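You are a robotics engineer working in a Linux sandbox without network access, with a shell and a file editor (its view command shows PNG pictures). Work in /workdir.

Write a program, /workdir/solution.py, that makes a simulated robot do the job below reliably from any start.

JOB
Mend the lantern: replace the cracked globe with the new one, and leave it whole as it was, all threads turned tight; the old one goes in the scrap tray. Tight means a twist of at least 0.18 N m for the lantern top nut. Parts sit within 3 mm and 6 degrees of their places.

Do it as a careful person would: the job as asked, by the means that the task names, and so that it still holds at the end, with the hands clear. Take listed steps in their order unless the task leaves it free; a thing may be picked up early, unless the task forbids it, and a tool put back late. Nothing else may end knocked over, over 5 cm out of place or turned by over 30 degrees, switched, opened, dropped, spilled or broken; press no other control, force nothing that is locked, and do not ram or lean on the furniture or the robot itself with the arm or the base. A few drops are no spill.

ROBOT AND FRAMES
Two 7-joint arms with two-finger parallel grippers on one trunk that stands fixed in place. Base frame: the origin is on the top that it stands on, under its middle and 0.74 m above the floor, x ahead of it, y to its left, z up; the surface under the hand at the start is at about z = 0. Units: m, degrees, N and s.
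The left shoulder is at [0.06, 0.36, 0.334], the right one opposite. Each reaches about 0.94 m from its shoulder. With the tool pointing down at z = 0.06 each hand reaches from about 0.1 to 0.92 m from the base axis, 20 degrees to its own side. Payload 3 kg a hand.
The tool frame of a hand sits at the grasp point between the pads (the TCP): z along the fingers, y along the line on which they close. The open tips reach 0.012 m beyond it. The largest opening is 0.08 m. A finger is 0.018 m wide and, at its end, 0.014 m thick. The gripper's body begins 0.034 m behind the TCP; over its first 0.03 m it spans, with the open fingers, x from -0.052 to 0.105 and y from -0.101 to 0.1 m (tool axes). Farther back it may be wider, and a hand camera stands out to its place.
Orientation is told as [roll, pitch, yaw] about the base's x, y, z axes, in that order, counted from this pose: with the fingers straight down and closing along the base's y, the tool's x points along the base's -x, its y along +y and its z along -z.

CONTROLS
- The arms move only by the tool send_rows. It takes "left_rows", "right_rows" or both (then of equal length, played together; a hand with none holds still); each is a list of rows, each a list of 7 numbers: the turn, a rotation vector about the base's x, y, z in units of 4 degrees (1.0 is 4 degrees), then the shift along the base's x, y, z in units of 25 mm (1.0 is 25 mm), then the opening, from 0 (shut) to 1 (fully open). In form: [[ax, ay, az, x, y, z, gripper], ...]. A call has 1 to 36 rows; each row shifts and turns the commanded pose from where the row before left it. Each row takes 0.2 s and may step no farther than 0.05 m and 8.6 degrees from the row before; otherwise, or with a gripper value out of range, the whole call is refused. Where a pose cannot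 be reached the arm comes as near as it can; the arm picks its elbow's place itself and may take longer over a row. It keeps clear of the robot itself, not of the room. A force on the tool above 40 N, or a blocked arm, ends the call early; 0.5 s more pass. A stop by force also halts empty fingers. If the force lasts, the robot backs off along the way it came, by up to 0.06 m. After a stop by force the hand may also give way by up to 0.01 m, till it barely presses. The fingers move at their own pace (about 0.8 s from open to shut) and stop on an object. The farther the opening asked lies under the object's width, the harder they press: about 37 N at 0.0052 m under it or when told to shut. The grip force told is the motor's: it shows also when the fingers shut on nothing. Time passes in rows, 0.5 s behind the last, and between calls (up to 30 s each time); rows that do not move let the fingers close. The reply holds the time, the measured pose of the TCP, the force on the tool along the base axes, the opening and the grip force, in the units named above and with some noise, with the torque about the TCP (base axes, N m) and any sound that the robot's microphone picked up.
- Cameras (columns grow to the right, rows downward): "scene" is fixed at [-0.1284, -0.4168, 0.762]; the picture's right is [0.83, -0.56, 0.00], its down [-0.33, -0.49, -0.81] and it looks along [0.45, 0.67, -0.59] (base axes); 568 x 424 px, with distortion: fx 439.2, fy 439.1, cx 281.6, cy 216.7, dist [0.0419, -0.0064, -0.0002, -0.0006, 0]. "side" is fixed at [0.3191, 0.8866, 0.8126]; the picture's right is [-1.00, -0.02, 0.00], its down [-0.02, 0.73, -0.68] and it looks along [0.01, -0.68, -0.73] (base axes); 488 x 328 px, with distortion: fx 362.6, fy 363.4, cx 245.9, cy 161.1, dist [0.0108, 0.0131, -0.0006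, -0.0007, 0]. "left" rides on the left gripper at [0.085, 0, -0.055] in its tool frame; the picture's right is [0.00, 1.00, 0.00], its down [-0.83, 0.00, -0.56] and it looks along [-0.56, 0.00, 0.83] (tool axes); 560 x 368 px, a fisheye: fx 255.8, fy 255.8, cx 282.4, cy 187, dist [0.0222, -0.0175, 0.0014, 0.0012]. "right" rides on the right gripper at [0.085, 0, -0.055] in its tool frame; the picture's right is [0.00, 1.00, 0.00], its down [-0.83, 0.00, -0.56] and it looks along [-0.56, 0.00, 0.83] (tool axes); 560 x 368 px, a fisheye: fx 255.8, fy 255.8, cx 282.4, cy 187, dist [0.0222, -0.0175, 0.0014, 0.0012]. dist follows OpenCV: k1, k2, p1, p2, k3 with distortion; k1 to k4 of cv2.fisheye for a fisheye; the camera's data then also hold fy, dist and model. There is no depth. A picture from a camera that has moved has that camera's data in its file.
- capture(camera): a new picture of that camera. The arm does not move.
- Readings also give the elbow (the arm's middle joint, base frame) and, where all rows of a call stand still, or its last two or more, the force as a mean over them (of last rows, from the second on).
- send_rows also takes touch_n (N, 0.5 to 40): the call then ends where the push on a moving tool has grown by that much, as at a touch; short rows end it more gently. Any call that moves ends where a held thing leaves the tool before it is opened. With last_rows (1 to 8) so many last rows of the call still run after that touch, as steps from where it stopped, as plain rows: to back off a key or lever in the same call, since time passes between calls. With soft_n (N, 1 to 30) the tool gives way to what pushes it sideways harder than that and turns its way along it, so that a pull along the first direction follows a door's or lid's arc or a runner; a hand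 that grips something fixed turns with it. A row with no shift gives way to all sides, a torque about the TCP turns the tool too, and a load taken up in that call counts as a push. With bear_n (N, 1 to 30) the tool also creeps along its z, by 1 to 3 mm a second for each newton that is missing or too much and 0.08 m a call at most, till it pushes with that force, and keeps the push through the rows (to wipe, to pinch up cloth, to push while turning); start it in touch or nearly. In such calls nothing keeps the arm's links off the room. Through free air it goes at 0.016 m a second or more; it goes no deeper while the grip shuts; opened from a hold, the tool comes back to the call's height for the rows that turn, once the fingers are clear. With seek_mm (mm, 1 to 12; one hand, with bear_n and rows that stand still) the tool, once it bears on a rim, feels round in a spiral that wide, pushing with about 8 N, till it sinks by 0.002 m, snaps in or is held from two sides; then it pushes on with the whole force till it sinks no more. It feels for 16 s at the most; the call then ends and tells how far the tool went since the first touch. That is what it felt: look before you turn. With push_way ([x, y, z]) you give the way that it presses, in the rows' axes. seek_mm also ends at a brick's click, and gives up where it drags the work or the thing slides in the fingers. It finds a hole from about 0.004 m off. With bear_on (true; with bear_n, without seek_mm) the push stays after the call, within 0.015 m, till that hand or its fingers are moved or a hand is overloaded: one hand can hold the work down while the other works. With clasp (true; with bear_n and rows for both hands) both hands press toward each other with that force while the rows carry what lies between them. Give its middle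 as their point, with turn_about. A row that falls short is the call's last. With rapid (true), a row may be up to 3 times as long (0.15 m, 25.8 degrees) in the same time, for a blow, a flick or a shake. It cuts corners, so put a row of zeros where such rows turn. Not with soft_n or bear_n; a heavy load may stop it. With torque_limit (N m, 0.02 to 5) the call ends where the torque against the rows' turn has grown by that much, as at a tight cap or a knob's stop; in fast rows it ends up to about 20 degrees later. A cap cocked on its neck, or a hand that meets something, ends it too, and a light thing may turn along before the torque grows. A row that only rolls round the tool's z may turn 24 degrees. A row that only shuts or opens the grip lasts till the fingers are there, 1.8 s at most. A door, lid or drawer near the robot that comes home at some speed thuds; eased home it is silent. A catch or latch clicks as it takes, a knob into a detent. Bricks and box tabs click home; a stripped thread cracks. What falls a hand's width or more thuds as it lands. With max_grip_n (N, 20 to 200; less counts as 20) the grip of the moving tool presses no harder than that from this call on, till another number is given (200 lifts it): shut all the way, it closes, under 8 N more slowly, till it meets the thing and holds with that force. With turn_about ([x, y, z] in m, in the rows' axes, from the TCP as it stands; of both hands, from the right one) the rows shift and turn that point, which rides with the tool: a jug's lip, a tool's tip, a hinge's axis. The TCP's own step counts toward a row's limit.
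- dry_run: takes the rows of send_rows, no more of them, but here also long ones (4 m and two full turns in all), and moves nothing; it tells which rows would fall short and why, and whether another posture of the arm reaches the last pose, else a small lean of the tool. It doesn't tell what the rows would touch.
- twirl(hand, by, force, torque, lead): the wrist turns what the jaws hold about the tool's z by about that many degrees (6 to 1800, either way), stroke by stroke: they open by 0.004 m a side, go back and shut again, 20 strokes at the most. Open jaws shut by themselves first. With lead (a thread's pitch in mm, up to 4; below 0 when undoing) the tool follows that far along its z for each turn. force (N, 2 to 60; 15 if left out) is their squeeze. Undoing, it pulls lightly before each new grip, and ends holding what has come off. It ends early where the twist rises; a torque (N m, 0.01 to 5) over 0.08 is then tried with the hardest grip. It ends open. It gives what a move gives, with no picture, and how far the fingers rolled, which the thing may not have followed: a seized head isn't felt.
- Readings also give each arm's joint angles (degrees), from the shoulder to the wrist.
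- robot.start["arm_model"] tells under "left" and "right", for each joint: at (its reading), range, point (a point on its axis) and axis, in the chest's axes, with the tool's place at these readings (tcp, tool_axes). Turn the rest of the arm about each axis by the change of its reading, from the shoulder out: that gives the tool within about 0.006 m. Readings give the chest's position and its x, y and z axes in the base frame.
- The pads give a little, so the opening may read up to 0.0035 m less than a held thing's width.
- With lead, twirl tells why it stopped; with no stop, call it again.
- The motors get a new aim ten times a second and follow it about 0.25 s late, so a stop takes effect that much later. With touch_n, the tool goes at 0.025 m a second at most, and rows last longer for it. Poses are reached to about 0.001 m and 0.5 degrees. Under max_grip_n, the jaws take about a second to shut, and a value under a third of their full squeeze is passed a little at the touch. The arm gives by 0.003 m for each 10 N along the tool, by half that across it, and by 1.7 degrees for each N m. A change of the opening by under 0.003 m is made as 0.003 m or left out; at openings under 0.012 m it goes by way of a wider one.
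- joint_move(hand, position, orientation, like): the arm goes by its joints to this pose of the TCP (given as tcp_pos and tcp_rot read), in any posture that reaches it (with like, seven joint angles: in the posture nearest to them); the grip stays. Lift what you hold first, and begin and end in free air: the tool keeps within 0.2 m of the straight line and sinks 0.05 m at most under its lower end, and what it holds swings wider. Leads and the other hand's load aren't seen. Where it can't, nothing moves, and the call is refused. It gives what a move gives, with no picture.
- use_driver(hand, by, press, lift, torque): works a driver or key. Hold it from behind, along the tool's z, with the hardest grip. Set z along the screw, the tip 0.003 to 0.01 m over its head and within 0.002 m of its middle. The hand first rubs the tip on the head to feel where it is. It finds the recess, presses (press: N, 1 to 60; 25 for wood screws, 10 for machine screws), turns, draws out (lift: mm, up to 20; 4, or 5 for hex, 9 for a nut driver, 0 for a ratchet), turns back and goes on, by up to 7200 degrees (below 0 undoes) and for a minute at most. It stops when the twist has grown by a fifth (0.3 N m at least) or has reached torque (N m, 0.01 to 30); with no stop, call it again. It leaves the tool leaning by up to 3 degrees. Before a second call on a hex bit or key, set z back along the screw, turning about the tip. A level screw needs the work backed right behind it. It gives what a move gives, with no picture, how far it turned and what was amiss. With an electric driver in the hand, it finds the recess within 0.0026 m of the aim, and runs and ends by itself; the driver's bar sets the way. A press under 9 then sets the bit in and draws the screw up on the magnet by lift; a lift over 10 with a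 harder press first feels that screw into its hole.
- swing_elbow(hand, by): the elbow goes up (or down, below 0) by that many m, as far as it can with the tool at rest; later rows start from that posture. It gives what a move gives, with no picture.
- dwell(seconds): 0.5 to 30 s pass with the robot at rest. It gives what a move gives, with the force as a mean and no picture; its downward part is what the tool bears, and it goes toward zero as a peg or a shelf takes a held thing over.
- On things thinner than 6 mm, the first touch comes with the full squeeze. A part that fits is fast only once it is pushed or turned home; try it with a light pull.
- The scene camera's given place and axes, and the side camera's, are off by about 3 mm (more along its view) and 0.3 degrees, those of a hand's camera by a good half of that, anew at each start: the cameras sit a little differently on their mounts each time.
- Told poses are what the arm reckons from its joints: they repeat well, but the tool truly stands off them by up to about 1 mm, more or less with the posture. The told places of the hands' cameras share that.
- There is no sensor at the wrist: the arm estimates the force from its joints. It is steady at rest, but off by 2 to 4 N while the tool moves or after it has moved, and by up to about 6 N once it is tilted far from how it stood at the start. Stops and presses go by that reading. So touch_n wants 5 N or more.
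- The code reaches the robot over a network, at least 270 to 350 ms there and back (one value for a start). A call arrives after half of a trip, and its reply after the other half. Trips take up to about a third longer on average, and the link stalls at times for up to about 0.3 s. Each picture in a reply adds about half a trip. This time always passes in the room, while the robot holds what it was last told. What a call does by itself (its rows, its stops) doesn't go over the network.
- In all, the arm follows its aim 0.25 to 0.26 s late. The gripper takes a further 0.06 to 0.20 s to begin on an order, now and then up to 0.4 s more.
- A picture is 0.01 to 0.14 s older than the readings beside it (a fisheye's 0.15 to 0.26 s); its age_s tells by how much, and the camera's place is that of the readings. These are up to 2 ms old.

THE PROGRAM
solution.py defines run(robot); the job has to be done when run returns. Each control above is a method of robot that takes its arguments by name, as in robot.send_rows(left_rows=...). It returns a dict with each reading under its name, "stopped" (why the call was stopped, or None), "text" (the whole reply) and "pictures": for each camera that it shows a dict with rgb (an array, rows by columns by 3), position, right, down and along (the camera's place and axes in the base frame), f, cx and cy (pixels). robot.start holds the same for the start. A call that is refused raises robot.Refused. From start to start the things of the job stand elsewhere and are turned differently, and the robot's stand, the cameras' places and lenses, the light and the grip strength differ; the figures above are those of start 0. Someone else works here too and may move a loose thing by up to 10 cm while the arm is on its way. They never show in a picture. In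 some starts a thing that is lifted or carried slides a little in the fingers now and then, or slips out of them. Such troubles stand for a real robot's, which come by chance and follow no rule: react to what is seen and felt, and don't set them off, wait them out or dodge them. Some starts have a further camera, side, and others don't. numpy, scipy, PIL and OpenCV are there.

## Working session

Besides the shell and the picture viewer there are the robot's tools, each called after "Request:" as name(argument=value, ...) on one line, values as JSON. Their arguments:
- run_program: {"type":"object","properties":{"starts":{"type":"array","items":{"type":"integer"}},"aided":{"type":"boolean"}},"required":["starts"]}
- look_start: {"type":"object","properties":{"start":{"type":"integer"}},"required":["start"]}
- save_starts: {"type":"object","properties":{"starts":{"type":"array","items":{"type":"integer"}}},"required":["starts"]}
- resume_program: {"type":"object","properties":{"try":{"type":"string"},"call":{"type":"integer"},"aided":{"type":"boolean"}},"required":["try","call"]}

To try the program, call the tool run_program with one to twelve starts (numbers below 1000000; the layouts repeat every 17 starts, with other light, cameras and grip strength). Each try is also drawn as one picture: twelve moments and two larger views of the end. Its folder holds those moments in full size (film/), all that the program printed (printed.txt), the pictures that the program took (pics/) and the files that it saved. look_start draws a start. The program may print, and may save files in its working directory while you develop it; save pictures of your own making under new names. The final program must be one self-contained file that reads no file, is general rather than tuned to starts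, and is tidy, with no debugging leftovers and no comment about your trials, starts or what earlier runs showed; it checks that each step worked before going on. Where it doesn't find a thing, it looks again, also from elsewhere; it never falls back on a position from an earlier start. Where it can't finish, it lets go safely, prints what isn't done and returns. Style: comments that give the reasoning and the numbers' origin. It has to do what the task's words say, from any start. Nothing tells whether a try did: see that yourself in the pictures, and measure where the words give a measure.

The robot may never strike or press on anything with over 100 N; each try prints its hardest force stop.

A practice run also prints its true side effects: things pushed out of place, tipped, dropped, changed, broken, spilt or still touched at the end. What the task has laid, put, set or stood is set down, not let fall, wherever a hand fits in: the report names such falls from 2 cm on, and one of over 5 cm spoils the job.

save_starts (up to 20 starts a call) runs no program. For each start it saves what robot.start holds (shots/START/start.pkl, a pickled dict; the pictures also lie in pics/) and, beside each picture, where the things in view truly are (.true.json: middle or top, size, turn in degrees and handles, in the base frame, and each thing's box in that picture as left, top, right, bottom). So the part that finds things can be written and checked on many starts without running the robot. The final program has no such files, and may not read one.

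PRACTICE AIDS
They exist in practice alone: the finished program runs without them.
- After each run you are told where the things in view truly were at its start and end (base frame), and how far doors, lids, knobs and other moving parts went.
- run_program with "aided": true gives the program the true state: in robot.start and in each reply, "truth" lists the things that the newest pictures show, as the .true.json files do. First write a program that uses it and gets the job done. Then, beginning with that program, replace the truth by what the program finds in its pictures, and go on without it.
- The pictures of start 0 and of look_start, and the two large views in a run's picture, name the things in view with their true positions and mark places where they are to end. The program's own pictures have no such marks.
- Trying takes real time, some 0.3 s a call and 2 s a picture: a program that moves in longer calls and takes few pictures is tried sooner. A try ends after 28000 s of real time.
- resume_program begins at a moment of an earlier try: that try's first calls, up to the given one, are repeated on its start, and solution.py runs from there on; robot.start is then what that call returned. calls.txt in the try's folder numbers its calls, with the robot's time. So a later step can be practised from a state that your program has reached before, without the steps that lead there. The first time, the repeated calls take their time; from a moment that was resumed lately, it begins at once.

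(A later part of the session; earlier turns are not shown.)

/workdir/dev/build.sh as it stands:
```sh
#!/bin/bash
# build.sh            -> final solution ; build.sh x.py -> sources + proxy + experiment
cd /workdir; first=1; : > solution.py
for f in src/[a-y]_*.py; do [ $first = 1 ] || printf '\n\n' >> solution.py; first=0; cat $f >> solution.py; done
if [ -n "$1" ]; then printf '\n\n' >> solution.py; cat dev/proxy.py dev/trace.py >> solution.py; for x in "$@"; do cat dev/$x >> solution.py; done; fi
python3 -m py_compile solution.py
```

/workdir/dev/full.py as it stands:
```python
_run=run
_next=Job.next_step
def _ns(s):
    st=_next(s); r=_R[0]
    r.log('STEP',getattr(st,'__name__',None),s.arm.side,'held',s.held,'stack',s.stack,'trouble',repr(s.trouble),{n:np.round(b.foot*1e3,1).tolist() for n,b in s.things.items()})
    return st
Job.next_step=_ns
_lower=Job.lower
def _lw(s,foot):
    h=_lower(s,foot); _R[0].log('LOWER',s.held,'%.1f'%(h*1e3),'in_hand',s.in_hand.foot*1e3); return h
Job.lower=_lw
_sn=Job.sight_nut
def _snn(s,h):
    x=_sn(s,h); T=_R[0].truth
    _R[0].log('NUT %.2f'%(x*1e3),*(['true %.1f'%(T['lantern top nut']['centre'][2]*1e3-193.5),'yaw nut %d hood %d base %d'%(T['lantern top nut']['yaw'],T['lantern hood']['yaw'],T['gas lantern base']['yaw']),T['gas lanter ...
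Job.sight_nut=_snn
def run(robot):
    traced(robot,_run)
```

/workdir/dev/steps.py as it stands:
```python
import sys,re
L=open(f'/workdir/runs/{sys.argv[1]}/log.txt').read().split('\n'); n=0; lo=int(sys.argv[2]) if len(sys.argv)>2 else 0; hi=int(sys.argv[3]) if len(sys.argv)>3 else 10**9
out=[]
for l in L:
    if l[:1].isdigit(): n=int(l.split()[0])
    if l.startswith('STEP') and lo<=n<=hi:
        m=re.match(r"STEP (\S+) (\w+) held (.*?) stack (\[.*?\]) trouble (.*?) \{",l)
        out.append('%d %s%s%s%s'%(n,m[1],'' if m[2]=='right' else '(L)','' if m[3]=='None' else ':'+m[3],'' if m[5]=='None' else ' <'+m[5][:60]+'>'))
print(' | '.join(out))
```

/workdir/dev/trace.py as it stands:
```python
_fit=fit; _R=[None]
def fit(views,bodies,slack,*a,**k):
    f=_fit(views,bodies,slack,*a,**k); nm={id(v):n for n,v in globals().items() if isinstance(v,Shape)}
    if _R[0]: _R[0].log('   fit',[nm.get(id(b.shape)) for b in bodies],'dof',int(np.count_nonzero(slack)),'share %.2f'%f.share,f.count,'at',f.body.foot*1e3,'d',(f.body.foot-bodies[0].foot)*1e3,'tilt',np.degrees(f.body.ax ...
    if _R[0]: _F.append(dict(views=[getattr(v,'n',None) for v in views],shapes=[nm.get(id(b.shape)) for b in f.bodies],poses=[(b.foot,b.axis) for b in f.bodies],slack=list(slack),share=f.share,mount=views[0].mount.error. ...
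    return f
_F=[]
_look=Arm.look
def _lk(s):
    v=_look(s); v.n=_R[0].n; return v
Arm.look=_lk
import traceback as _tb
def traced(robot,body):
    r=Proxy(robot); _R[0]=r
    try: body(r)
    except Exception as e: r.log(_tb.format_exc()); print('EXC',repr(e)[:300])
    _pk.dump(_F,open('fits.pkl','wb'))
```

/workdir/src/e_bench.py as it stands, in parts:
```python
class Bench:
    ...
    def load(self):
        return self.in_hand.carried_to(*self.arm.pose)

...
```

View /workdir/runs/043_start1032/film.png

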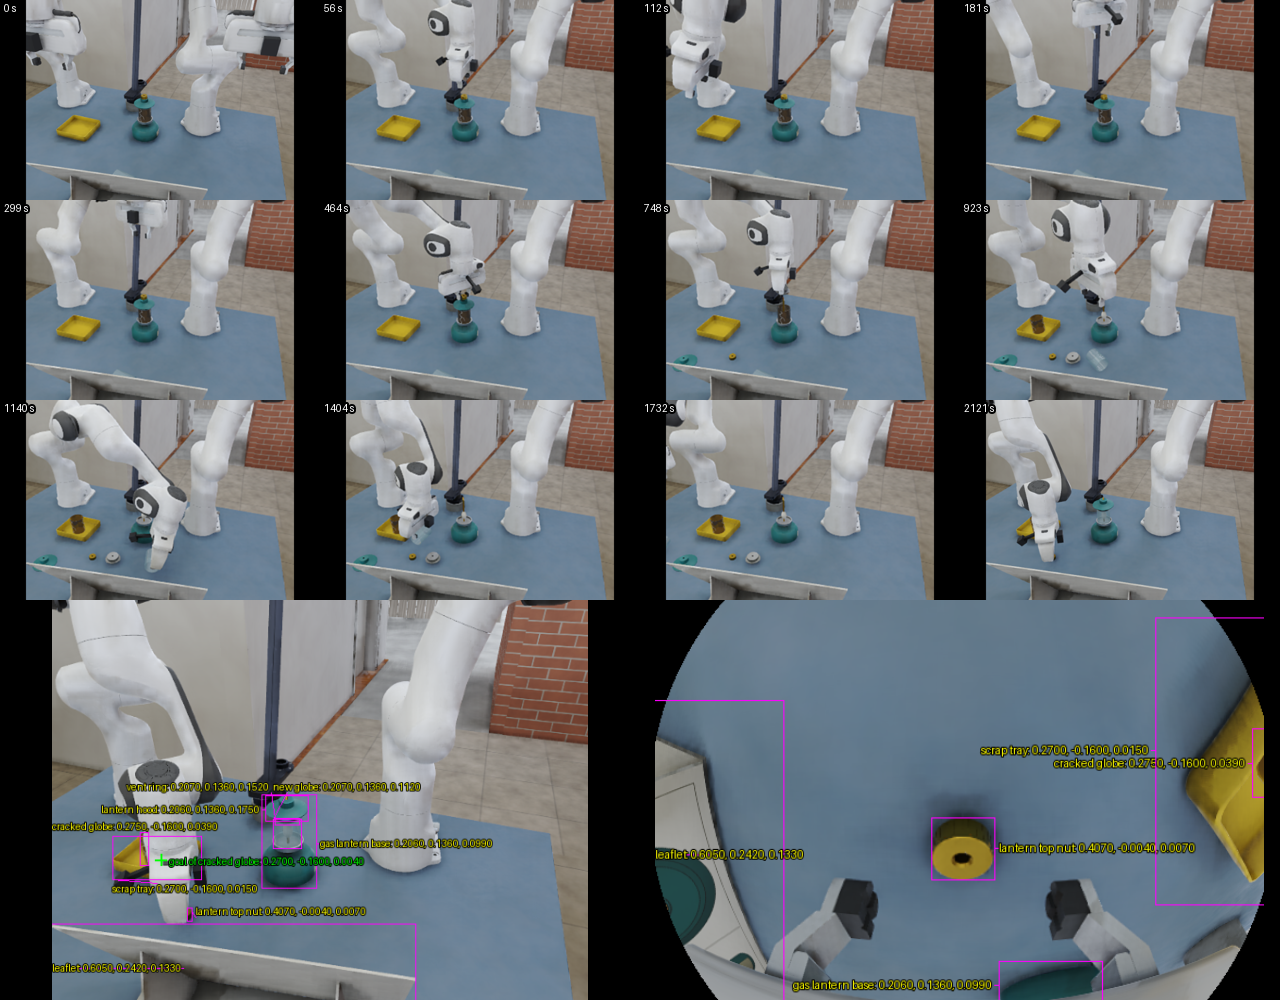

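```bash
cd /workdir; dev/build.sh full.py; python3 - <<'E'
import json,glob,numpy as np,os
from scipy.spatial.transform import Rotation
CAM=np.array([[0,1,0],[-0.83,0,-0.56],[-0.56,0,0.83]]).T
out=[]
for f in sorted(glob.glob('runs/043_start1032/pics/*_[lr]*.json'),key=lambda f:int(os.path.basename(f).split('_')[0])):
    p=json.load(open(f)); A=Rotation.from_matrix(np.column_stack([p[k] for k in('right','down','along')])@CAM.T).as_matrix()
    t=np.array(p['position'])-A@[0.085,0,-0.055]
    out.append('%s %d,%d,%d s%d'%(os.path.basename(f)[:-5].replace('_right','r').replace('_left','l'),*(t*1e3),np.degrees(np.arccos(-A[2,2]))))
print(' | '.join(out))
E
```

```text
000l 377,531,452 s0 | 000r 536,34,456 s0 | 006l 465,468,419 s26 | 016r 502,-104,379 s26 | 021r 318,-53,380 s27 | 025r 342,170,380 s26 | 030r 460,-359,380 s26 | 039r 196,137,290 s0 | 046r 197,137,244 s0 | 054r 196,138,249 s34 | 062r 196,138,240 s0 | 067r 197,138,240 s0 | 071r 196,138,239 s0 | 077r 196,138,250 s29 | 086r 430,224,305 s0 | 091r 442,111,305 s0 | 096r 555,123,305 s0 | 101r 543,236,305 s0 | 109r 504,-105,380 s26 | 116r 196,135,244 s0 | 144r 196,135,243 s0 | 173r 199,137,244 s0 | 200r 200,136,244 s0 | 228r 200,135,244 s0 | 254r 201,136,245 s0 | 281r 203,136,243 s0 | 308r 204,135,243 s0 | 326r 205,134,244 s0 | 353r 205,135,244 s0 | 379r 206,135,244 s0 | 396r 208,136,243 s0 | 401r 208,135,209 s0 | 402r 208,135,208 s0 | 415r 407,-4,43 s0 | 421r 407,-4,63 s0 | 427r 208,136,234 s0 | 431r 207,136,185 s0 | 444r 488,-163,56 s0 | 450r 487,-164,74 s0 | 456r 207,135,231 s0 | 466r 207,137,231 s0 | 477r 207,137,231 s0 | 487r 207,137,230 s0 | 497r 207,136,230 s0 | 501r 207,136,163 s0 | 509r 386,77,54 s0 | 514r 387,76,73 s0 | 522r 208,136,231 s44 | 526r 206,135,133 s44 | 538r 274,-159,112 s44 | 543r 274,-160,110 s44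 | 548r 429,225,305 s0 | 552r 441,112,305 s0 | 556r 554,124,305 s0 | 560r 542,236,305 s0 | 567r 473,178,96 s44 | 572r 470,179,45 s44 | 580r 445,-63,84 s0 | 585r 446,-64,101 s0 | 595r 393,5,305 s0 | 600r 380,-106,305 s0 | 604r 492,-120,305 s0 | 608r 505,-7,305 s0 | 614r 444,-59,101 s5 | 619r 444,-59,53 s5 | 627r 385,175,84 s0 | 632r 385,176,103 s0 | 640r 314,219,305 s0 | 644r 342,109,305 s0 | 648r 452,136,305 s0 | 652r 425,246,305 s0 | 658r 390,174,102 s15 | 663r 390,174,52 s15 | 671r 325,-4,84 s0 | 677r 325,-4,103 s0 | 682r 263,47,305 s0 | 689r 280,-64,305 s0 | 696r 392,-47,304 s0 | 701r 375,64,306 s0 | 709r 327,1,102 s4 | 714r 327,1,51 s4 | 723r 446,-262,83 s0 | 728r 446,-262,102 s0 | 734r 427,-182,305 s0 | 738r 369,-279,305 s0 | 745r 467,-337,305 s0 | 750r 524,-240,304 s0 | 758r 450,-254,100 s14 | 764r 451,-253,50 s14 | 772r 366,235,83 s0 | 777r 365,236,102 s0 | 782r 295,271,305 s0 | 786r 330,163,305 s0 | 790r 438,198,304 s0 | 794r 403,306,305 s0 | 802r 365,241,102 s15 | 808r 365,241,51 s14 | 816r 425,-81,85 s0 | 821r 425,-82,104 s0 | 831r 378,-19,304 s0 | 835r 363,-130,305 s0 | 839r 474,-146,305 s0 | 843r 489,-34,305 s0 | 850r 501,-105,380 s26 | 855r 317,-53,380 s26 | 859r 341,169,380 s26 | 863r 461,-358,380 s26 | 867r 710,-359,381 s26 | 873r 380,-23,305 s0 | 877r 363,-135,305 s0 | 884r 475,-152,305 s0 | 889r 492,-39,305 s0 | 895r 409,-95,81 s20 | 900r 409,-96,30 s20 | 910r 366,-320,61 s20 | 915r 366,-320,149 s20 | 927r 378,-240,305 s0 | 935r 309,-329,305 s0 | 942r 398,-399,305 s0 | 947r 467,-310,305 s0 | 954r 390,-304,97 s34 | 960r 389,-306,47 s35 | 968r 326,-3,84 s0 | 973r 326,-2,104 s0 | 982r 262,41,304 s0 | 986r 278,-70,305 s0 | 990r 389,-54,304 s0 | 994r 373,57,305 s0 | 1002r 325,-3,102 s4 | 1007r 326,-3,51 s4 | 1015r 228,0,83 s0 | 1020r 227,0,102 s0 | 1025r 159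,39,305 s0 | 1032r 199,-67,305 s0 | 1040r 304,-29,305 s0 | 1045r 266,76,305 s0 | 1052r 233,6,102 s5 | 1057r 233,6,52 s5 | 1068r 466,36,84 s0 | 1074r 465,36,102 s0 | 1079r 408,90,305 s0 | 1083r 407,-22,305 s0 | 1087r 520,-22,305 s0 | 1091r 520,89,305 s0 | 1099r 463,32,101 s4 | 1104r 464,31,51 s5 | 1112r 386,177,84 s0 | 1117r 385,177,101 s0 | 1122r 317,215,305 s0 | 1126r 343,106,305 s0 | 1130r 454,132,305 s0 | 1135r 427,243,305 s0 | 1144r 389,179,100 s14 | 1149r 388,180,51 s14 | 1158r 546,-243,84 s0 | 1163r 546,-243,103 s0 | 1168r 524,-162,305 s0 | 1175r 466,-258,305 s0 | 1180r 563,-317,305 s0 | 1184r 622,-220,306 s0 | 1190r 545,-241,102 s5 | 1195r 545,-240,51 s5 | 1204r 369,275,86 s0 | 1209r 367,275,102 s0 | 1219r 300,311,305 s0 | 1223r 336,204,305 s0 | 1227r 443,240,305 s0 | 1233r 368,256,81 s15 | 1238r 368,255,30 s15 | 1247r 448,-311,62 s15 | 1252r 445,-311,80 s15 | 1257r 451,-221,305 s0 | 1264r 384,-312,304 s0 | 1273r 475,-379,305 s0 | 1277r 542,-288,305 s0 | 1284r 456,-287,97 s34 | 1289r 456,-286,47 s34 | 1298r 445,-64,84 s0 | 1303r 448,-67,103 s0 | 1310r 402,-5,305 s0 | 1317r 386,-116,305 s0 | 1322r 497,-135,305 s0 | 1326r 513,-23,305 s0 | 1332r 454,-74,101 s15 | 1337r 454,-75,52 s15 | 1346r 385,-363,85 s0 | 1351r 385,-363,103 s0 | 1357r 407,-348,76 s48 | 1362r 405,-349,26 s47 | 1369r 387,-363,88 s41 | 1374r 384,-363,177 s42 | 1383r 386,-365,105 s44 | 1387r 388,-362,56 s44 | 1403r 206,137,277 s44 | 1411r 205,137,231 s44 | 1418r 388,77,73 s0 | 1422r 389,76,23 s0 | 1435r 206,136,243 s0 | 1441r 206,137,231 s0 | 1447r 487,-162,72 s0 | 1451r 487,-162,24 s0 | 1464r 208,136,245 s0 | 1468r 206,138,222 s0 | 1472r 207,136,211 s0 | 1477r 207,137,211 s0 | 1481r 207,136,202 s0 | 1486r 206,136,235 s0 | 1492r 406,-4,62 s0 | 1508r 406,-3,62 s0 | 1520r 405,-3,62 s0 | 1531r 407,-3,61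 s0 | 1543r 407,-3,62 s0
```

Request:
run_program(starts=[1032,1031], aided=true)

```text
start 1032: the program ran to its end; ended at 2103 s after 1450 calls; force stops 1, the hardest at 40 N; side effects: none; picture: runs/044_start1032/film.png
truly, at the start (base frame, m): gas lantern base middle [0.193, 0.136, 0.099], turned -149.0 degrees; new globe middle [0.486, 0.175, 0.028], turned -11.0 degrees; vent ring middle [0.194, 0.136, 0.152], turned -150.0 degrees; lantern hood middle [0.193, 0.136, 0.175], turned -149.0 degrees; lantern top nut middle [0.193, 0.136, 0.193], turned -149.0 degrees; cracked globe middle [0.194, 0.136, 0.112], turned -150.0 degrees; scrap tray top [0.27, -0.16, 0.004], turned -90.0 degrees; leaflet middle [0.605, 0.242, 0.133], turned -81.0 degrees
truly, at the end (base frame, m): gas lantern base middle [0.204, 0.137, 0.099], turned -138.0 degrees; new globe middle [0.204, 0.138, 0.112], turned -171.0 degrees; vent ring middle [0.205, 0.138, 0.152], turned -79.0 degrees; lantern hood middle [0.205, 0.138, 0.175], turned -136.0 degrees; lantern top nut middle [0.405, -0.002, 0.007], turned -71.0 degrees; cracked globe middle [0.275, -0.159, 0.039], turned -153.0 degrees; scrap tray top [0.27, -0.16, 0.004], turned -90.0 degrees; scrap tray middle [0.27, -0.16, 0.015], turned -90.0 degrees; leaflet middle [0.605, 0.242, 0.133], turned -81.0 degrees
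Trying again: the new globe is not where it was.
Trying again: the new globe is nowhere to be seen.
Trying again: the left hand finds no clear way to [0.2  0.14 0.17].
Trying again: the hand was stopped: the force on the tool changed by as much as was asked.
Trying again: the hand was stopped: the force on the tool changed by as much as was asked.
Trying again: the hand was stopped: the force on the tool changed by as much as was asked.
Trying again: the hand was stopped: the force on the tool changed by as much as was asked.
Trying again: the hand was stopped: the force on the tool changed by as much as was asked.
Trying again: the hand was stopped: the force on the tool changed by as much as was asked.
Not done, as again and again the hand was stopped: the force on the tool changed by as much as was asked: the nut is not on the lantern; the nut is not tight.

start 1031: the program ran to its end; ended at 1214 s after 791 calls; force stops 0; side effects: none; picture: runs/044_start1031/film.png
truly, at the start (base frame, m): gas lantern base middle [0.376, 0.183, 0.099], turned -49.0 degrees; new globe middle [0.415, 0.283, 0.035], turned -75.0 degrees; lantern hood middle [0.376, 0.183, 0.174], turned -49.0 degrees; lantern top nut middle [0.376, 0.183, 0.193], turned -49.0 degrees; cracked globe middle [0.376, 0.183, 0.112], turned -49.0 degrees; scrap tray top [0.32, -0.06, 0.004], turned -90.0 degrees; scrap tray middle [0.32, -0.06, 0.015], turned -90.0 degrees; leaflet middle [0.623, 0.269, 0.133], turned -85.0 degrees; potted parsley middle [0.68, -0.377, 0.121], turned -69.0 degrees
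truly, at the end (base frame, m): gas lantern base middle [0.388, 0.199, 0.099], turned -55.0 degrees; new globe middle [0.388, 0.199, 0.112], turned -91.0 degrees; lantern hood middle [0.388, 0.198, 0.174], turned -71.0 degrees; lantern top nut middle [0.388, 0.199, 0.193], turned 95.0 degrees; cracked globe middle [0.322, -0.06, 0.039], turned -141.0 degrees; scrap tray top [0.32, -0.06, 0.004], turned -90.0 degrees; leaflet middle [0.623, 0.269, 0.133], turned -85.0 degrees; scrap tray middle [0.32, -0.06, 0.015], turned -90.0 degrees
Trying again: the hand was stopped: the held thing left the tool.
The nut is tight: it stood a twist of 0.31 and then of 0.31 N m.
Done: the lantern is whole with the new globe, and the old globe is in the tray.
```

```bash
cd /workdir && cp dev/final_042.py solution.py; python3 dev/steps.py 044_start1032 | cut -c1-200 | head -120
```

```text
0 survey(L) | 26 calibrate | 67 find_new_globe | 93 take_nut_off | 340 put_aside:nut | 357 pick | 368 put_aside:hood | 385 pick | 396 put_aside:ring | 407 pick | 420 scrap:old globe | 435 pick | 464 p
```

```bash
cd /workdir && grep -n "changed by as much\|passed its limit" runs/044_start1032/log.txt | grep -v "touch_n': 6\|^[0-9]*:STEP" | cut -c1-260; echo; tail -40 runs/044_start1032/log.txt | grep -v " dry " | cut -c1-250; echo; grep -B6 -m1 "left the tool" runs/044_start1031/log.txt | cut -c1-260
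```

```text
1738:1377 t2008.7 send_rows r 11 {'touch_n': 8} [0.4055, -0.0014, 0.0134] [0.2, 0.3, 1.2] F [-1.5, 0.3, 2.2] Mz -0.13 w 0.0509 0.1 q [24, 32, 18, 134, -30, 18, 66] stopped in row 11 (right hand): the force on the tool changed by as much as was asked; the comma
1754:1390 t2026.0 send_rows r 11 {'touch_n': 8} [0.4063, -0.0017, 0.0134] [-0.1, -0.2, 91.0] F [0.6, 0.7, 2.5] Mz -0.14 w 0.0509 0.1 q [28, 31, 14, 134, -25, 17, -27] stopped in row 11 (right hand): the force on the tool changed by as much as was asked; the co
1770:1403 t2043.2 send_rows r 11 {'touch_n': 8} [0.4059, -0.002, 0.0136] [-0.1, -0.1, -178.8] F [-0.6, 0.7, 1.7] Mz 0.02 w 0.0509 0.1 q [43, 30, 2, 135, -4, 16, -132] stopped in row 11 (right hand): the force on the tool changed by as much as was asked; the co
1784:1414 t2056.6 send_rows r 11 {'touch_n': 8} [0.4052, -0.0017, 0.0136] [0.0, -0.1, -133.9] F [-1.3, -0.9, 2.0] Mz 0.03 w 0.0509 0.0 q [34, 30, 9, 134, -16, 17, -168] stopped in row 11 (right hand): the force on the tool changed by as much as was asked; the 
1798:1425 t2071.5 send_rows r 10 {'touch_n': 8} [0.4058, -0.0021, 0.0135] [0.0, -0.1, 121.3] F [0.3, -1.8, 0.5] Mz -0.01 w 0.0509 0.3 q [52, 30, -5, 135, 10, 16, -82] stopped in row 10 (right hand): the force on the tool changed by as much as was asked; the co
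1812:1436 t2084.3 send_rows r 10 {'touch_n': 8} [0.4061, -0.0029, 0.0135] [0.1, 0.2, 150.7] F [-0.1, -0.8, 1.7] Mz -0.19 w 0.0509 0.1 q [47, 30, -1, 135, 1, 16, -106] stopped in row 10 (right hand): the force on the tool changed by as much as was asked; the co
1826:1447 t2099.5 send_rows r 11 {'touch_n': 8} [0.4071, -0.0033, 0.0135] [-0.3, 0.2, 31.3] F [-1.2, 0.7, 1.2] Mz -0.05 w 0.0509 0.0 q [68, 32, -17, 134, 29, 19, -6] stopped in row 11 (right hand): the force on the tool changed by as much as was asked; the com

1419 t2062.4 send_rows r 1  [0.4058, -0.002, 0.0619] [0.1, -0.1, -134.0] F [-2.1, -1.0, 0.3] Mz -0.14 w 0.0509 0.2 q [31, 22, 13, 137, -14, 22, -170] 
1421 t2066.4 send_rows r 14  [0.4053, -0.0014, 0.0615] [0.1, -0.1, 121.1] F [-1.4, -0.3, 0.1] Mz -0.03 w 0.0509 0.1 q [52, 22, -5, 137, 6, 21, -79] 
1423 capture right {'base': (204, 137, 99, -138, 0), 'new': (204, 138, 112, -171, 0), 'ring': (205, 138, 152, -79, 0), 'hood': (205, 138, 175, -136, 0), 'nut': (405, -2, 7, -71, 0), 'cra': (275, -159, 39, -153, 0), 'tray': (270, -160, 15, -90, 0)}
   fit ['NUT'] dof 3 share 0.95 101 at [405.97  -2.24  -1.79] d [ 0.3  -0.39  0.1 ] tilt [0. 0.] sd [0.15 0.23 0.34]
1424 t2068.3 send_rows r 1  [0.4057, -0.0025, 0.0616] [0.1, -0.1, 121.3] F [-1.6, 0.0, 0.0] Mz -0.03 w 0.0509 0.0 q [52, 22, -5, 137, 6, 21, -80] 
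1425 t2071.5 send_rows r 10 {'touch_n': 8} [0.4058, -0.0021, 0.0135] [0.0, -0.1, 121.3] F [0.3, -1.8, 0.5] Mz -0.01 w 0.0509 0.3 q [52, 30, -5, 135, 10, 16, -82] stopped in row 10 (right hand): the force on the tool changed by as much as was asked; t
STEP back_off right held None stack ['new globe', 'ring', 'hood'] trouble Unfinished('the hand was stopped: the force on the tool changed by as much as was asked') {'base': [206.1, 137.6, -2.9], 'tray': [273.8, -160.0, 0.0], 'nut': [406.0, -2.2, -1.8
1426 t2072.5 send_rows r 1  [0.4058, -0.0021, 0.0135] [0.1, -0.1, 121.3] F [0.5, -1.9, 0.2] Mz -0.02 w 0.0509 0.1 q [52, 30, -5, 135, 10, 16, -82] 
1427 t2073.8 send_rows r 1  [0.4058, -0.0022, 0.0135] [0.0, -0.1, 120.8] F [-0.7, -1.3, -0.1] Mz -0.07 w 0.0669 0.0 q [53, 30, -5, 135, 10, 16, -82] 
1428 t2075.2 send_rows r 3  [0.4052, -0.003, 0.0431] [0.0, -0.1, 120.8] F [-0.5, 0.3, -0.5] Mz -0.13 w 0.0669 0.0 q [53, 25, -6, 136, 8, 19, -81] 
STEP pick right held None stack ['new globe', 'ring', 'hood'] trouble None {'base': [206.1, 137.6, -2.9], 'tray': [273.8, -160.0, 0.0], 'nut': [406.0, -2.2, -1.8], 'old globe': [274.0, -159.4, 2.3], 'new globe': [206.1, 137.6, 74.1], 'ring': [206.1, 
1430 t2077.2 send_rows r 1  [0.406, -0.0028, 0.0617] [0.1, -0.1, 120.9] F [0.2, 0.1, 0.0] Mz 0.0 w 0.0509 0.1 q [54, 22, -7, 137, 7, 21, -80] 
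1432 t2079.2 send_rows r 4  [0.4058, -0.0017, 0.0617] [0.1, 0.3, 151.0] F [-0.9, -0.5, 0.8] Mz -0.25 w 0.0509 0.0 q [47, 22, -1, 137, 0, 21, -105] 
1434 capture right {'base': (204, 137, 99, -138, 0), 'new': (204, 138, 112, -171, 0), 'ring': (205, 138, 152, -79, 0), 'hood': (205, 138, 175, -136, 0), 'nut': (405, -2, 7, -71, 0), 'cra': (275, -159, 39, -153, 0), 'tray': (270, -160, 15, -90, 0)}
   fit ['NUT'] dof 3 share 0.97 100 at [405.96  -2.37  -1.74] d [-0.   -0.14  0.05] tilt [0. 0.] sd [0.24 0.14 0.34]
1435 t2081.2 send_rows r 1  [0.4062, -0.0027, 0.0617] [0.1, 0.2, 150.7] F [-1.1, 0.4, 0.5] Mz -0.3 w 0.0509 0.1 q [47, 22, -1, 137, 0, 21, -105] 
1436 t2084.3 send_rows r 10 {'touch_n': 8} [0.4061, -0.0029, 0.0135] [0.1, 0.2, 150.7] F [-0.1, -0.8, 1.7] Mz -0.19 w 0.0509 0.1 q [47, 30, -1, 135, 1, 16, -106] stopped in row 10 (right hand): the force on the tool changed by as much as was asked; t
STEP back_off right held None stack ['new globe', 'ring', 'hood'] trouble Unfinished('the hand was stopped: the force on the tool changed by as much as was asked') {'base': [206.1, 137.6, -2.9], 'tray': [273.8, -160.0, 0.0], 'nut': [406.0, -2.4, -1.7
1437 t2085.4 send_rows r 1  [0.4061, -0.0029, 0.0136] [0.1, 0.2, 150.7] F [-0.2, -0.8, 1.3] Mz -0.18 w 0.0509 0.0 q [47, 30, -1, 135, 1, 16, -106] 
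1438 t2086.6 send_rows r 1  [0.4061, -0.0029, 0.0136] [0.1, 0.2, 150.7] F [-0.2, -0.7, 1.2] Mz -0.18 w 0.0669 0.0 q [47, 30, -1, 135, 1, 16, -106] 
1439 t2088.1 send_rows r 3  [0.4059, -0.0031, 0.0432] [0.1, 0.2, 150.7] F [-0.8, 0.2, 0.0] Mz -0.15 w 0.0669 0.0 q [47, 25, -1, 136, 1, 19, -105] 
STEP pick right held None stack ['new globe', 'ring', 'hood'] trouble None {'base': [206.1, 137.6, -2.9], 'tray': [273.8, -160.0, 0.0], 'nut': [406.0, -2.4, -1.7], 'old globe': [274.0, -159.4, 2.3], 'new globe': [206.1, 137.6, 74.1], 'ring': [206.1, 
1441 t2090.1 send_rows r 1  [0.406, -0.0028, 0.0623] [0.1, 0.2, 150.7] F [0.0, 0.1, 0.2] Mz -0.33 w 0.0509 0.1 q [47, 22, -1, 137, 0, 21, -105] 
1443 t2094.3 send_rows r 15  [0.4064, -0.0024, 0.0618] [-0.3, 0.2, 31.1] F [-1.1, -0.9, 0.6] Mz -0.03 w 0.0509 0.0 q [73, 24, -24, 136, 24, 24, -2] 
1445 capture right {'base': (204, 137, 99, -138, 0), 'new': (204, 138, 112, -171, 0), 'ring': (205, 138, 152, -79, 0), 'hood': (205, 138, 175, -136, 0), 'nut': (405, -2, 7, -71, 0), 'cra': (275, -159, 39, -153, 0), 'tray': (270, -160, 15, -90, 0)}
   fit ['NUT'] dof 3 share 0.92 100 at [406.5   -2.96  -2.09] d [ 0.54 -0.58 -0.35] tilt [0. 0.] sd [0.23 0.14 0.34]
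1446 t2096.2 send_rows r 1  [0.4068, -0.0036, 0.0618] [-0.3, 0.3, 31.3] F [-0.9, -0.9, 0.8] Mz -0.16 w 0.0509 0.1 q [73, 24, -24, 136, 24, 24, -2] 
1447 t2099.5 send_rows r 11 {'touch_n': 8} [0.4071, -0.0033, 0.0135] [-0.3, 0.2, 31.3] F [-1.2, 0.7, 1.2] Mz -0.05 w 0.0509 0.0 q [68, 32, -17, 134, 29, 19, -6] stopped in row 11 (right hand): the force on the tool changed by as much as was asked; th
1448 t2100.6 send_rows r 1  [0.407, -0.0032, 0.0135] [-0.3, 0.2, 31.3] F [-0.9, 0.8, 1.0] Mz -0.07 w 0.0509 0.1 q [68, 32, -17, 134, 29, 19, -6] 
1449 t2101.8 send_rows r 1  [0.407, -0.0032, 0.0135] [-0.3, 0.2, 31.3] F [-1.3, 1.1, 0.9] Mz -0.06 w 0.0669 0.1 q [68, 32, -17, 134, 29, 19, -6] 
1450 t2103.3 send_rows r 3  [0.4061, -0.0033, 0.0432] [-0.3, 0.2, 31.3] F [-1.7, 2.0, 0.1] Mz -0.11 w 0.0669 0.0 q [70, 27, -21, 135, 25, 22, -3] 

730 t1134.7 send_rows r 1  [0.3861, 0.1902, 0.2066] [0.1, -0.3, 106.3] F [-6.4, -3.4, 14.8] Mz 0.13 w 0.0241 24.0 q [72, 24, -14, 106, 8, 51, -52] 
731 t1136.0 send_rows r 1  [0.3862, 0.1907, 0.2071] [0.3, -0.2, 99.5] F [-5.1, -3.0, 13.6] Mz 0.0 w 0.0241 22.5 q [73, 24, -15, 105, 8, 52, -45] 
732 t1137.0 send_rows r 1  [0.385, 0.1925, 0.2069] [0.1, -0.6, 92.6] F [-4.7, 2.9, 12.1] Mz 0.0 w 0.0238 26.2 q [74, 24, -16, 106, 9, 51, -39] 
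733 t1138.1 send_rows r 1  [0.3846, 0.1925, 0.2068] [0.1, -0.6, 85.9] F [-5.4, 4.2, 12.4] Mz 0.12 w 0.0238 25.8 q [74, 24, -16, 106, 9, 51, -32] 
734 t1139.6 send_rows r 1  [0.3852, 0.1911, 0.2075] [0.4, -0.7, 78.1] F [-6.8, -0.2, 14.8] Mz 0.07 w 0.0217 25.8 q [75, 24, -17, 106, 10, 51, -25] 
735 t1141.2 send_rows r 1  [0.3848, 0.1908, 0.2079] [0.3, -0.4, 71.5] F [-5.5, -1.4, 13.9] Mz 0.06 w 0.0206 24.9 q [76, 24, -18, 106, 10, 51, -18] 
736 t1143.7 send_rows r 1  [0.3868, 0.1884, 0.2037] [0.1, 0.2, 64.2] F [-1.8, -1.1, 0.2] Mz -0.08 w 0.0 34.2 q [79, 25, -21, 106, 12, 52, -12] stopped in row 1 (right hand): the held thing left the tool; the commanded pose is now the measured one
```

```bash
cd /workdir; ls; ls src dev | head -150; wc -l src/*; cat dev/build.sh
```

```text
__pycache__
dev
pics
runs
shots
solution.py
src
start0
dev:
a.png
armmodel.py
b.png
build.sh
c.png
cam.py
data.py
e1.py
e10.py
e11.py
e12.py
e13.py
e14.py
e15.py
e16.py
e2.py
e3.py
e4.py
e5.py
e6.py
e7.py
e8.py
e8x.py
e9.py
f_job_old.py
final_039.py
final_042.py
final_043.py
full.py
kin.py
lib0.py
lint.py
logs.py
lying.pkl
m1.png
m2.png
mkres.py
mont.py
moves.py
nutlog.py
proxy.py
sh.sh
short.py
src_020
src_026
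src_028
src_031
src_034
src_037
src_039
src_042
src_043
src_old
st.py
steps.py
strokes.pkl
t1.py
t10.py
t11.py
t12.py
t13.py
t14.py
t15.py
t16.py
t17.py
t18.py
t19.py
t2.py
t20.py
t21.py
t22.py
t23.py
t24.py
t25.py
t26.py
t27.py
t28.py
t29.py
t3.py
t30.py
t31.py
t32.py
t33.py
t34.py
t4.py
t40.py
t41.py
t42.py
t43.py
t44.py
t45.py
t46.py
t47.py
t48.py
t49.py
t5.py
t50.py
t51.py
t52.py
t53.py
t54.py
t55.py
t56.pkl
t56.py
t57.py
t58.py
t59.py
t6.py
t60.py
t7.py
t8.py
t9.py
trace.py
use.py
x_prop.py
x_state.py
x_tq.py
x_turn.py

src:
a_geo.py
b_vision.py
c_search.py
d_arm.py
e_bench.py
f_sight.py
g_hands.py
h_nut.py
i_job.py
  184 src/a_geo.py
  264 src/b_vision.py
  151 src/c_search.py
  245 src/d_arm.py
  200 src/e_bench.py
  216 src/f_sight.py
  250 src/g_hands.py
  141 src/h_nut.py
  146 src/i_job.py
 1797 total
#!/bin/bash
# build.sh            -> final solution ; build.sh x.py -> sources + proxy + experiment
cd /workdir; first=1; : > solution.py
for f in src/[a-y]_*.py; do [ $first = 1 ] || printf '\n\n' >> solution.py; first=0; cat $f >> solution.py; done
if [ -n "$1" ]; then printf '\n\n' >> solution.py; cat dev/proxy.py dev/trace.py >> solution.py; for x in "$@"; do cat dev/$x >> solution.py; done; fi
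python3 -m py_compile solution.py
```

```bash
cd /workdir; cat src/g_hands.py
```

```text
# Where to try next when a part comes down on an edge, in mm forward and sideways from the hand:
# once more as it is, then on a grid as fine as a hole's lead-in (some 1.3 mm). One camera judges
# sideways twice as well as along its view, so the grid is longer that way.
PECKS = [(0, 0), (0, 0), (1.3, 0), (-1.3, 0), (0, 1.3), (0, -1.3), (2.6, 0), (-2.6, 0),
         (1.6, 1.5), (-1.6, -1.5), (1.6, -1.5), (-1.6, 1.5), (3.9, 0), (-3.9, 0), (0, 2.7), (0, -2.7)]
# Where a load may have slid to between the pads, in mm forward and up; they cover 24 mm of a globe.
SLIDES = [(0, -down) for down in range(0, 25, 3)] + [(4, 0), (-4, 0), (4, -4), (-4, -4)]


class Handler(Lookout):
    """Taking parts up and setting them down."""

    def __init__(self, robot):
        super().__init__(robot)
        self.fumbled = False   # the load must be set down and taken anew
        self.misfit = None     # the name of a part that did not go into its seat

    @property
    def slant(self):
        """The hand's slant for setting its load down: upright, unless the hand would have to lean too
        far for that. A tube held by its ends lies at any slant."""
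        x, y, z = self.in_hand.axis
        slant = 0.0 if y > 0.7 else np.degrees(np.arctan2(x, -z))
        return slant if abs(slant) < 54 else slant - 90 * np.sign(slant)

    @property
    def level_axes(self):
        """Forward, along the jaws' line of closing, and up."""
        across = self.arm.axes[:, 1]
        return np.column_stack([np.cross(across, UP), across, UP])

    def clear_of_rod(self, height):
        """How far something at this height on the lantern must rise to be well over the rod."""
        return max(ROD_TOP + 0.022 - height, 0.03)

    def part(self, name):
        """How a part is to be held, the way up that it now is."""
        return UPTURNED if self.things[name].shape is UPTURNED_RING else PARTS[name]

    def grips(self, name, slants):
        """Poses for the hand round a standing part, from all sides. At any slant the fingertips'
        lowest corner (12 mm beyond the TCP, 9 mm beside it) is as high as in the proper grip."""
        def dip(slant):
            return (12 * np.cos(np.radians(slant)) + 9 * abs(np.sin(np.radians(slant)))) * MM

        body, height = self.things[name], self.part(name).grip - dip(PARTS[name].slant)
        place = body.at(height) + body.shape.radius_at(height) * np.sin(np.radians(body.lean)) * UP
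        return [(place + dip(slant) * UP, tool_axes(heading, slant))
                for slant in slants for heading in self.arm.headings(place)]

    def proper_grips(self, name):
        """A propped part is taken along its axis. A lying globe is taken near either end with the hand
        leaning over that end: a quarter turn then stands it up, and at 48 degrees the hand has as much
        room over the table before as after."""
        body, grip = self.things[name], self.part(name).grip
        if body.propped:
            return [(body.at(grip), tool_axes(heading_of(side * body.axis), side * body.lean)) for side in (1, -1)]
        if body.lying:
            return [(body.middle + (grip - body.shape.height / 2) * way, tool_axes(heading_of(way), 48))
                    for way in (body.axis, -body.axis)]
        return self.grips(name, [PARTS[name].slant])

    def other_grips(self, name):
        """Grips that need less room. A lying globe is then taken by the rims of its two ends, or
        across with the hand more upright."""
        body = self.things[name]
        if not body.lying:
            return self.grips(name, {-25, -12, 0, 15, 30, 45} - {PARTS[name].slant})
        along = heading_of(body.axis)
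        by_ends = [tool_axes(along + side, slant) for side in (-90, 90) for slant in range(-15, 46, 10)]
        across = [tool_axes(along + side, slant) for side in (0, 180) for slant in (-20, 0, 15, 30)]
        return ([(body.middle - 26 * MM * axes[:, 2], axes) for axes in by_ends]
                + [(body.middle + off * body.axis + 4 * MM * UP, axes) for axes in across for off in (-0.02, 0.02)])

    def width_across(self, name, axes):
        """A part's width between jaws with these axes."""
        body = self.things[name]
        return body.shape.height if abs(body.axis @ axes[:, 1]) > 0.7 else self.part(name).width

    def look_over(self, name, grips):
        """Open over a part and see where exactly it is; gives the TCP's place for the grip."""
        arm, on_lantern = self.arm, name in self.stack
        arm.asked = min(self.part(name).width + 0.026, 0.08)
        rise = max(0.05, on_lantern * self.clear_of_rod(grips[0][0][2] - 0.012))
        place, axes = self.hover(grips, rise, arm.asked, ["base", *self.stack] if on_lantern else [name])
        expected, view = self.things[name], self.look()
        if on_lantern:
            self.sight_on_lantern(name, view)
        else:
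            self.sight(name, view)
        body, spin = self.things[name], np.eye(3)
        if body.lying:
            spin = turn(np.radians(heading_of(body.axis) - heading_of(expected.axis)) * UP)
            self.move(axes=spin @ axes)
        return body.middle + spin @ (place - expected.middle)

    def sight_on_lantern(self, name, view):
        """Fit the lantern and its top part; gives how high that stands over its seat. The new
        globe's rim does not show against the pale gallery, but the gallery holds it within 3 mm."""
        self.sight_lantern(view)
        if name != "new globe":
            self.sight(name, view, RESTING if name == "old globe" else ON_ROD)
        return self.things[name].foot[2] - self.seat_of(name)[2]

    def close_on(self, name, place, force=None):
        """Come straight down round a part and close."""
        self.move(np.r_[place[:2], self.arm.aim[0][2]])
        self.move(place, step=5 * MM, touch_n=8)
        self.arm.grip(0, force or PARTS[name].force)
        if not self.arm.holds(self.width_across(name, self.arm.axes)):
            raise Unfinished(f"the fingers missed the {name}")

    def take_up(self, name):
        """Note how the gripped part sits in the hand, and lift it clear."""
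        arm, on_lantern = self.arm, name in self.stack
        body = self.things.pop(name).seen_from(*arm.pose)
        self.stack = [part for part in self.stack if part != name]
        self.askew, self.fumbled = self.askew and not on_lantern, False
        # The jaws have centred it and squared it to their line of closing. A tube's top is the end at the palm.
        by_ends = abs(body.axis[1]) > 0.7
        axis = np.eye(3)[1] if by_ends else -np.sign(body.axis[2]) * unit(body.axis * [1, 0, 1])
        self.in_hand = Body(body.shape, body.middle * [1, 0, 1] - body.shape.height / 2 * axis, axis)
        self.held, self.held_width = name, arm.opening
        self.sight_load(self.look(), [2 * MM, MM, MM], SLIDES[:1])
        self.rise(self.clear_of_rod(self.load.foot[2]) if on_lantern else 0.03, step=6 * MM)

    def sight_load(self, view, slack=(3 * MM, MM, 3 * MM), slides=SLIDES):
        """Fit the load anew; it may have slid to any side between the pads."""
        axes = self.level_axes
        found = best_fit([view], [self.load], [*slack, 0, 0, 0], [axes @ [x, 0, z] * MM for x, z in slides],
                         frame=axes, others=self.bodies(), reaches=(8, 4, 2.5, 2))
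        if found.sure():
            self.in_hand = found.body.seen_from(*self.arm.pose)

    def landing(self, foot, axes):
        """Where the TCP is when the load rests on a place."""
        return foot - self.in_hand.carried_to(0 * UP, axes).sole

    def bring(self, foot, rise, ignore=()):
        """Hold the load as it is to rest, `rise` over a place for it, and look at both."""
        landings = [tool_axes(heading, self.slant) for heading in self.arm.headings(foot)]
        self.hover([(self.landing(foot, axes), axes) for axes in landings], rise, self.arm.opening, ignore)
        view = self.look()
        self.sight_load(view)
        return view

    def lower(self, foot):
        """Bring the load over a place and down until it touches; gives how high over the place that was."""
        arm = self.arm
        place = self.landing(foot, arm.aim[1])
        self.move(np.r_[place[:2], arm.aim[0][2]])
        self.check(arm.move(place - 5 * MM * UP, step=2 * MM, touch_n=6), touch=True)
        return self.load.sole[2] - foot[2]

    def let_go(self, height, rise=0.05):
        """Open, leaving the load on a support of this height, and rise from it."""
        name, body = self.held, self.load
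        self.arm.grip(self.held_width + 0.025)
        self.held = None
        placed = resting(name, np.r_[body.sole[:2], height], heading_of(body.axis) if body.lying else None)
        self.things[name] = Body(body.shape, placed.foot) if body.shape is UPTURNED_RING else placed
        self.rise(rise)

    def set_down(self, foot):
        """Stand the load on the level place under it. A touch that comes too early is tried again,
        since the force's reading wavers. If it comes twice at the same height, the load has slid
        down between the pads; if that is more than they cover, something is in the way."""
        name, before = self.held, np.inf
        for _ in range(4):
            height = self.lower(foot)
            if height < 8 * MM or before - MM < height < 25 * MM:
                break
            before = height
        else:
            self.awkward.append(foot)
            raise Unfinished(f"the {name} met something on its way down")
        self.let_go(foot[2], 0.05 if self.slant > -20 else 0.12)   # a low camera has to get over the rim to see it
        self.sight(name, self.look())

    def put_aside(self):
        for spot in self.free_spots(self.in_hand.shape.radius, self.lantern):
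            try:
                self.bring(spot, 0.03)
            except NoWay:
                continue
            return self.set_down(spot)
        raise NoWay(f"there is no room for the {self.held}")

    def turn_over(self):
        """Over the table a hand cannot lean far enough to turn the ring over, so the ring changes
        hands. They meet face to face, a quarter turn apart so that the fingers pass each other.
        The taker then only sets it down: the job stays with the arm that has it in reach."""
        giver, taker, ring = self.arm, self.other, PARTS["ring"]
        if not (self.go(*giver.home) and taker.go_home()):
            raise NoWay("the hands cannot come together")
        try:
            self.fumbled = True   # if this fails, it is tried next with a fresh grip
            if not (giver.face_other(0) and taker.face_other(90)):
                raise Unfinished("the hands cannot face each other")
            self.sight_load(giver.look())
            place, taker.asked = self.load.at(RING.height - ring.grip), ring.width + 0.026
            self.check(taker.move(place - 0.04 * taker.axes[:, 2]) or taker.move(place, step=5 * MM, touch_n=10))
            taker.grip(0, ring.force)
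            if not taker.holds(ring.width):
                raise Unfinished("the other hand missed the ring")
            self.arm, self.other, self.wrong_arm = taker, giver, True
            self.in_hand, self.held_width = Body(RING, ring.grip * UP, -UP), taker.opening
        finally:
            idle = self.other
            idle.grip(0.08)
            idle.move(idle.tcp - 0.08 * idle.axes[:, 2])
            if not (idle.go_home() and self.arm.go_home() and idle.park()):
                raise Hopeless("the arms cannot get away from each other")
        self.check(None)

    def scrap(self):
        """Stand the old globe in the middle of the tray, if the tray's floor still shows all round it."""
        middle = self.things["tray"].foot + TRAY_FLOOR * UP
        view = self.bring(middle, 0.05, ["tray"])
        floor = middle + 0.04 * np.array([level(heading) for heading in range(0, 360, 10)])
        floor = floor[view.visible(floor, [Body(SOLID_GLOBE, self.load.foot, self.load.axis)])]
        if len(floor) and sample(colours(view)["yellow"], view.project(floor)).mean() < 0.7:
            self.lose("tray")
        self.set_down(middle)

    def seat(self):
        """Put the load on the lantern. It is let go only where it has sunk to its seat's height:
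        on an edge it would stand at least 4 mm higher."""
        name = self.held
        loose = THREAD_LENGTH * (name == "nut")
        rise = self.clear_of_rod(self.seat_of(name)[2] + loose)
        self.sight_lantern(self.bring(self.seat_of(name) + loose * UP, rise, ["base", *self.stack]))
        foot = self.seat_of(name) + loose * UP
        for peck in PECKS:
            if abs(self.lower(foot + self.level_axes[:, :2] @ peck * MM)) < 2.2 * MM:
                break
            self.rise(4 * MM)
            self.sight_load(self.look())
        else:
            # If a fresh grip has not helped either, the fault lies with the part underneath.
            self.askew = self.misfit == name and bool(self.stack)
            self.misfit, self.fumbled = name, True
            raise Unfinished(f"the {name} does not go into its seat")
        self.stack.append(name)
        self.misfit, self.askew = None, True
        self.let_go(foot[2], max(0.05, self.clear_of_rod(self.arm.tcp[2] - 0.012)))
        self.things[name] = self.seated(name).shifted(loose * UP)
        if abs(self.sight_on_lantern(name, self.look()) - loose) > 3 * MM:
            raise Unfinished(f"the {name} sits askew")
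        self.things[name], self.askew = self.seated(name).shifted(loose * UP), False
```

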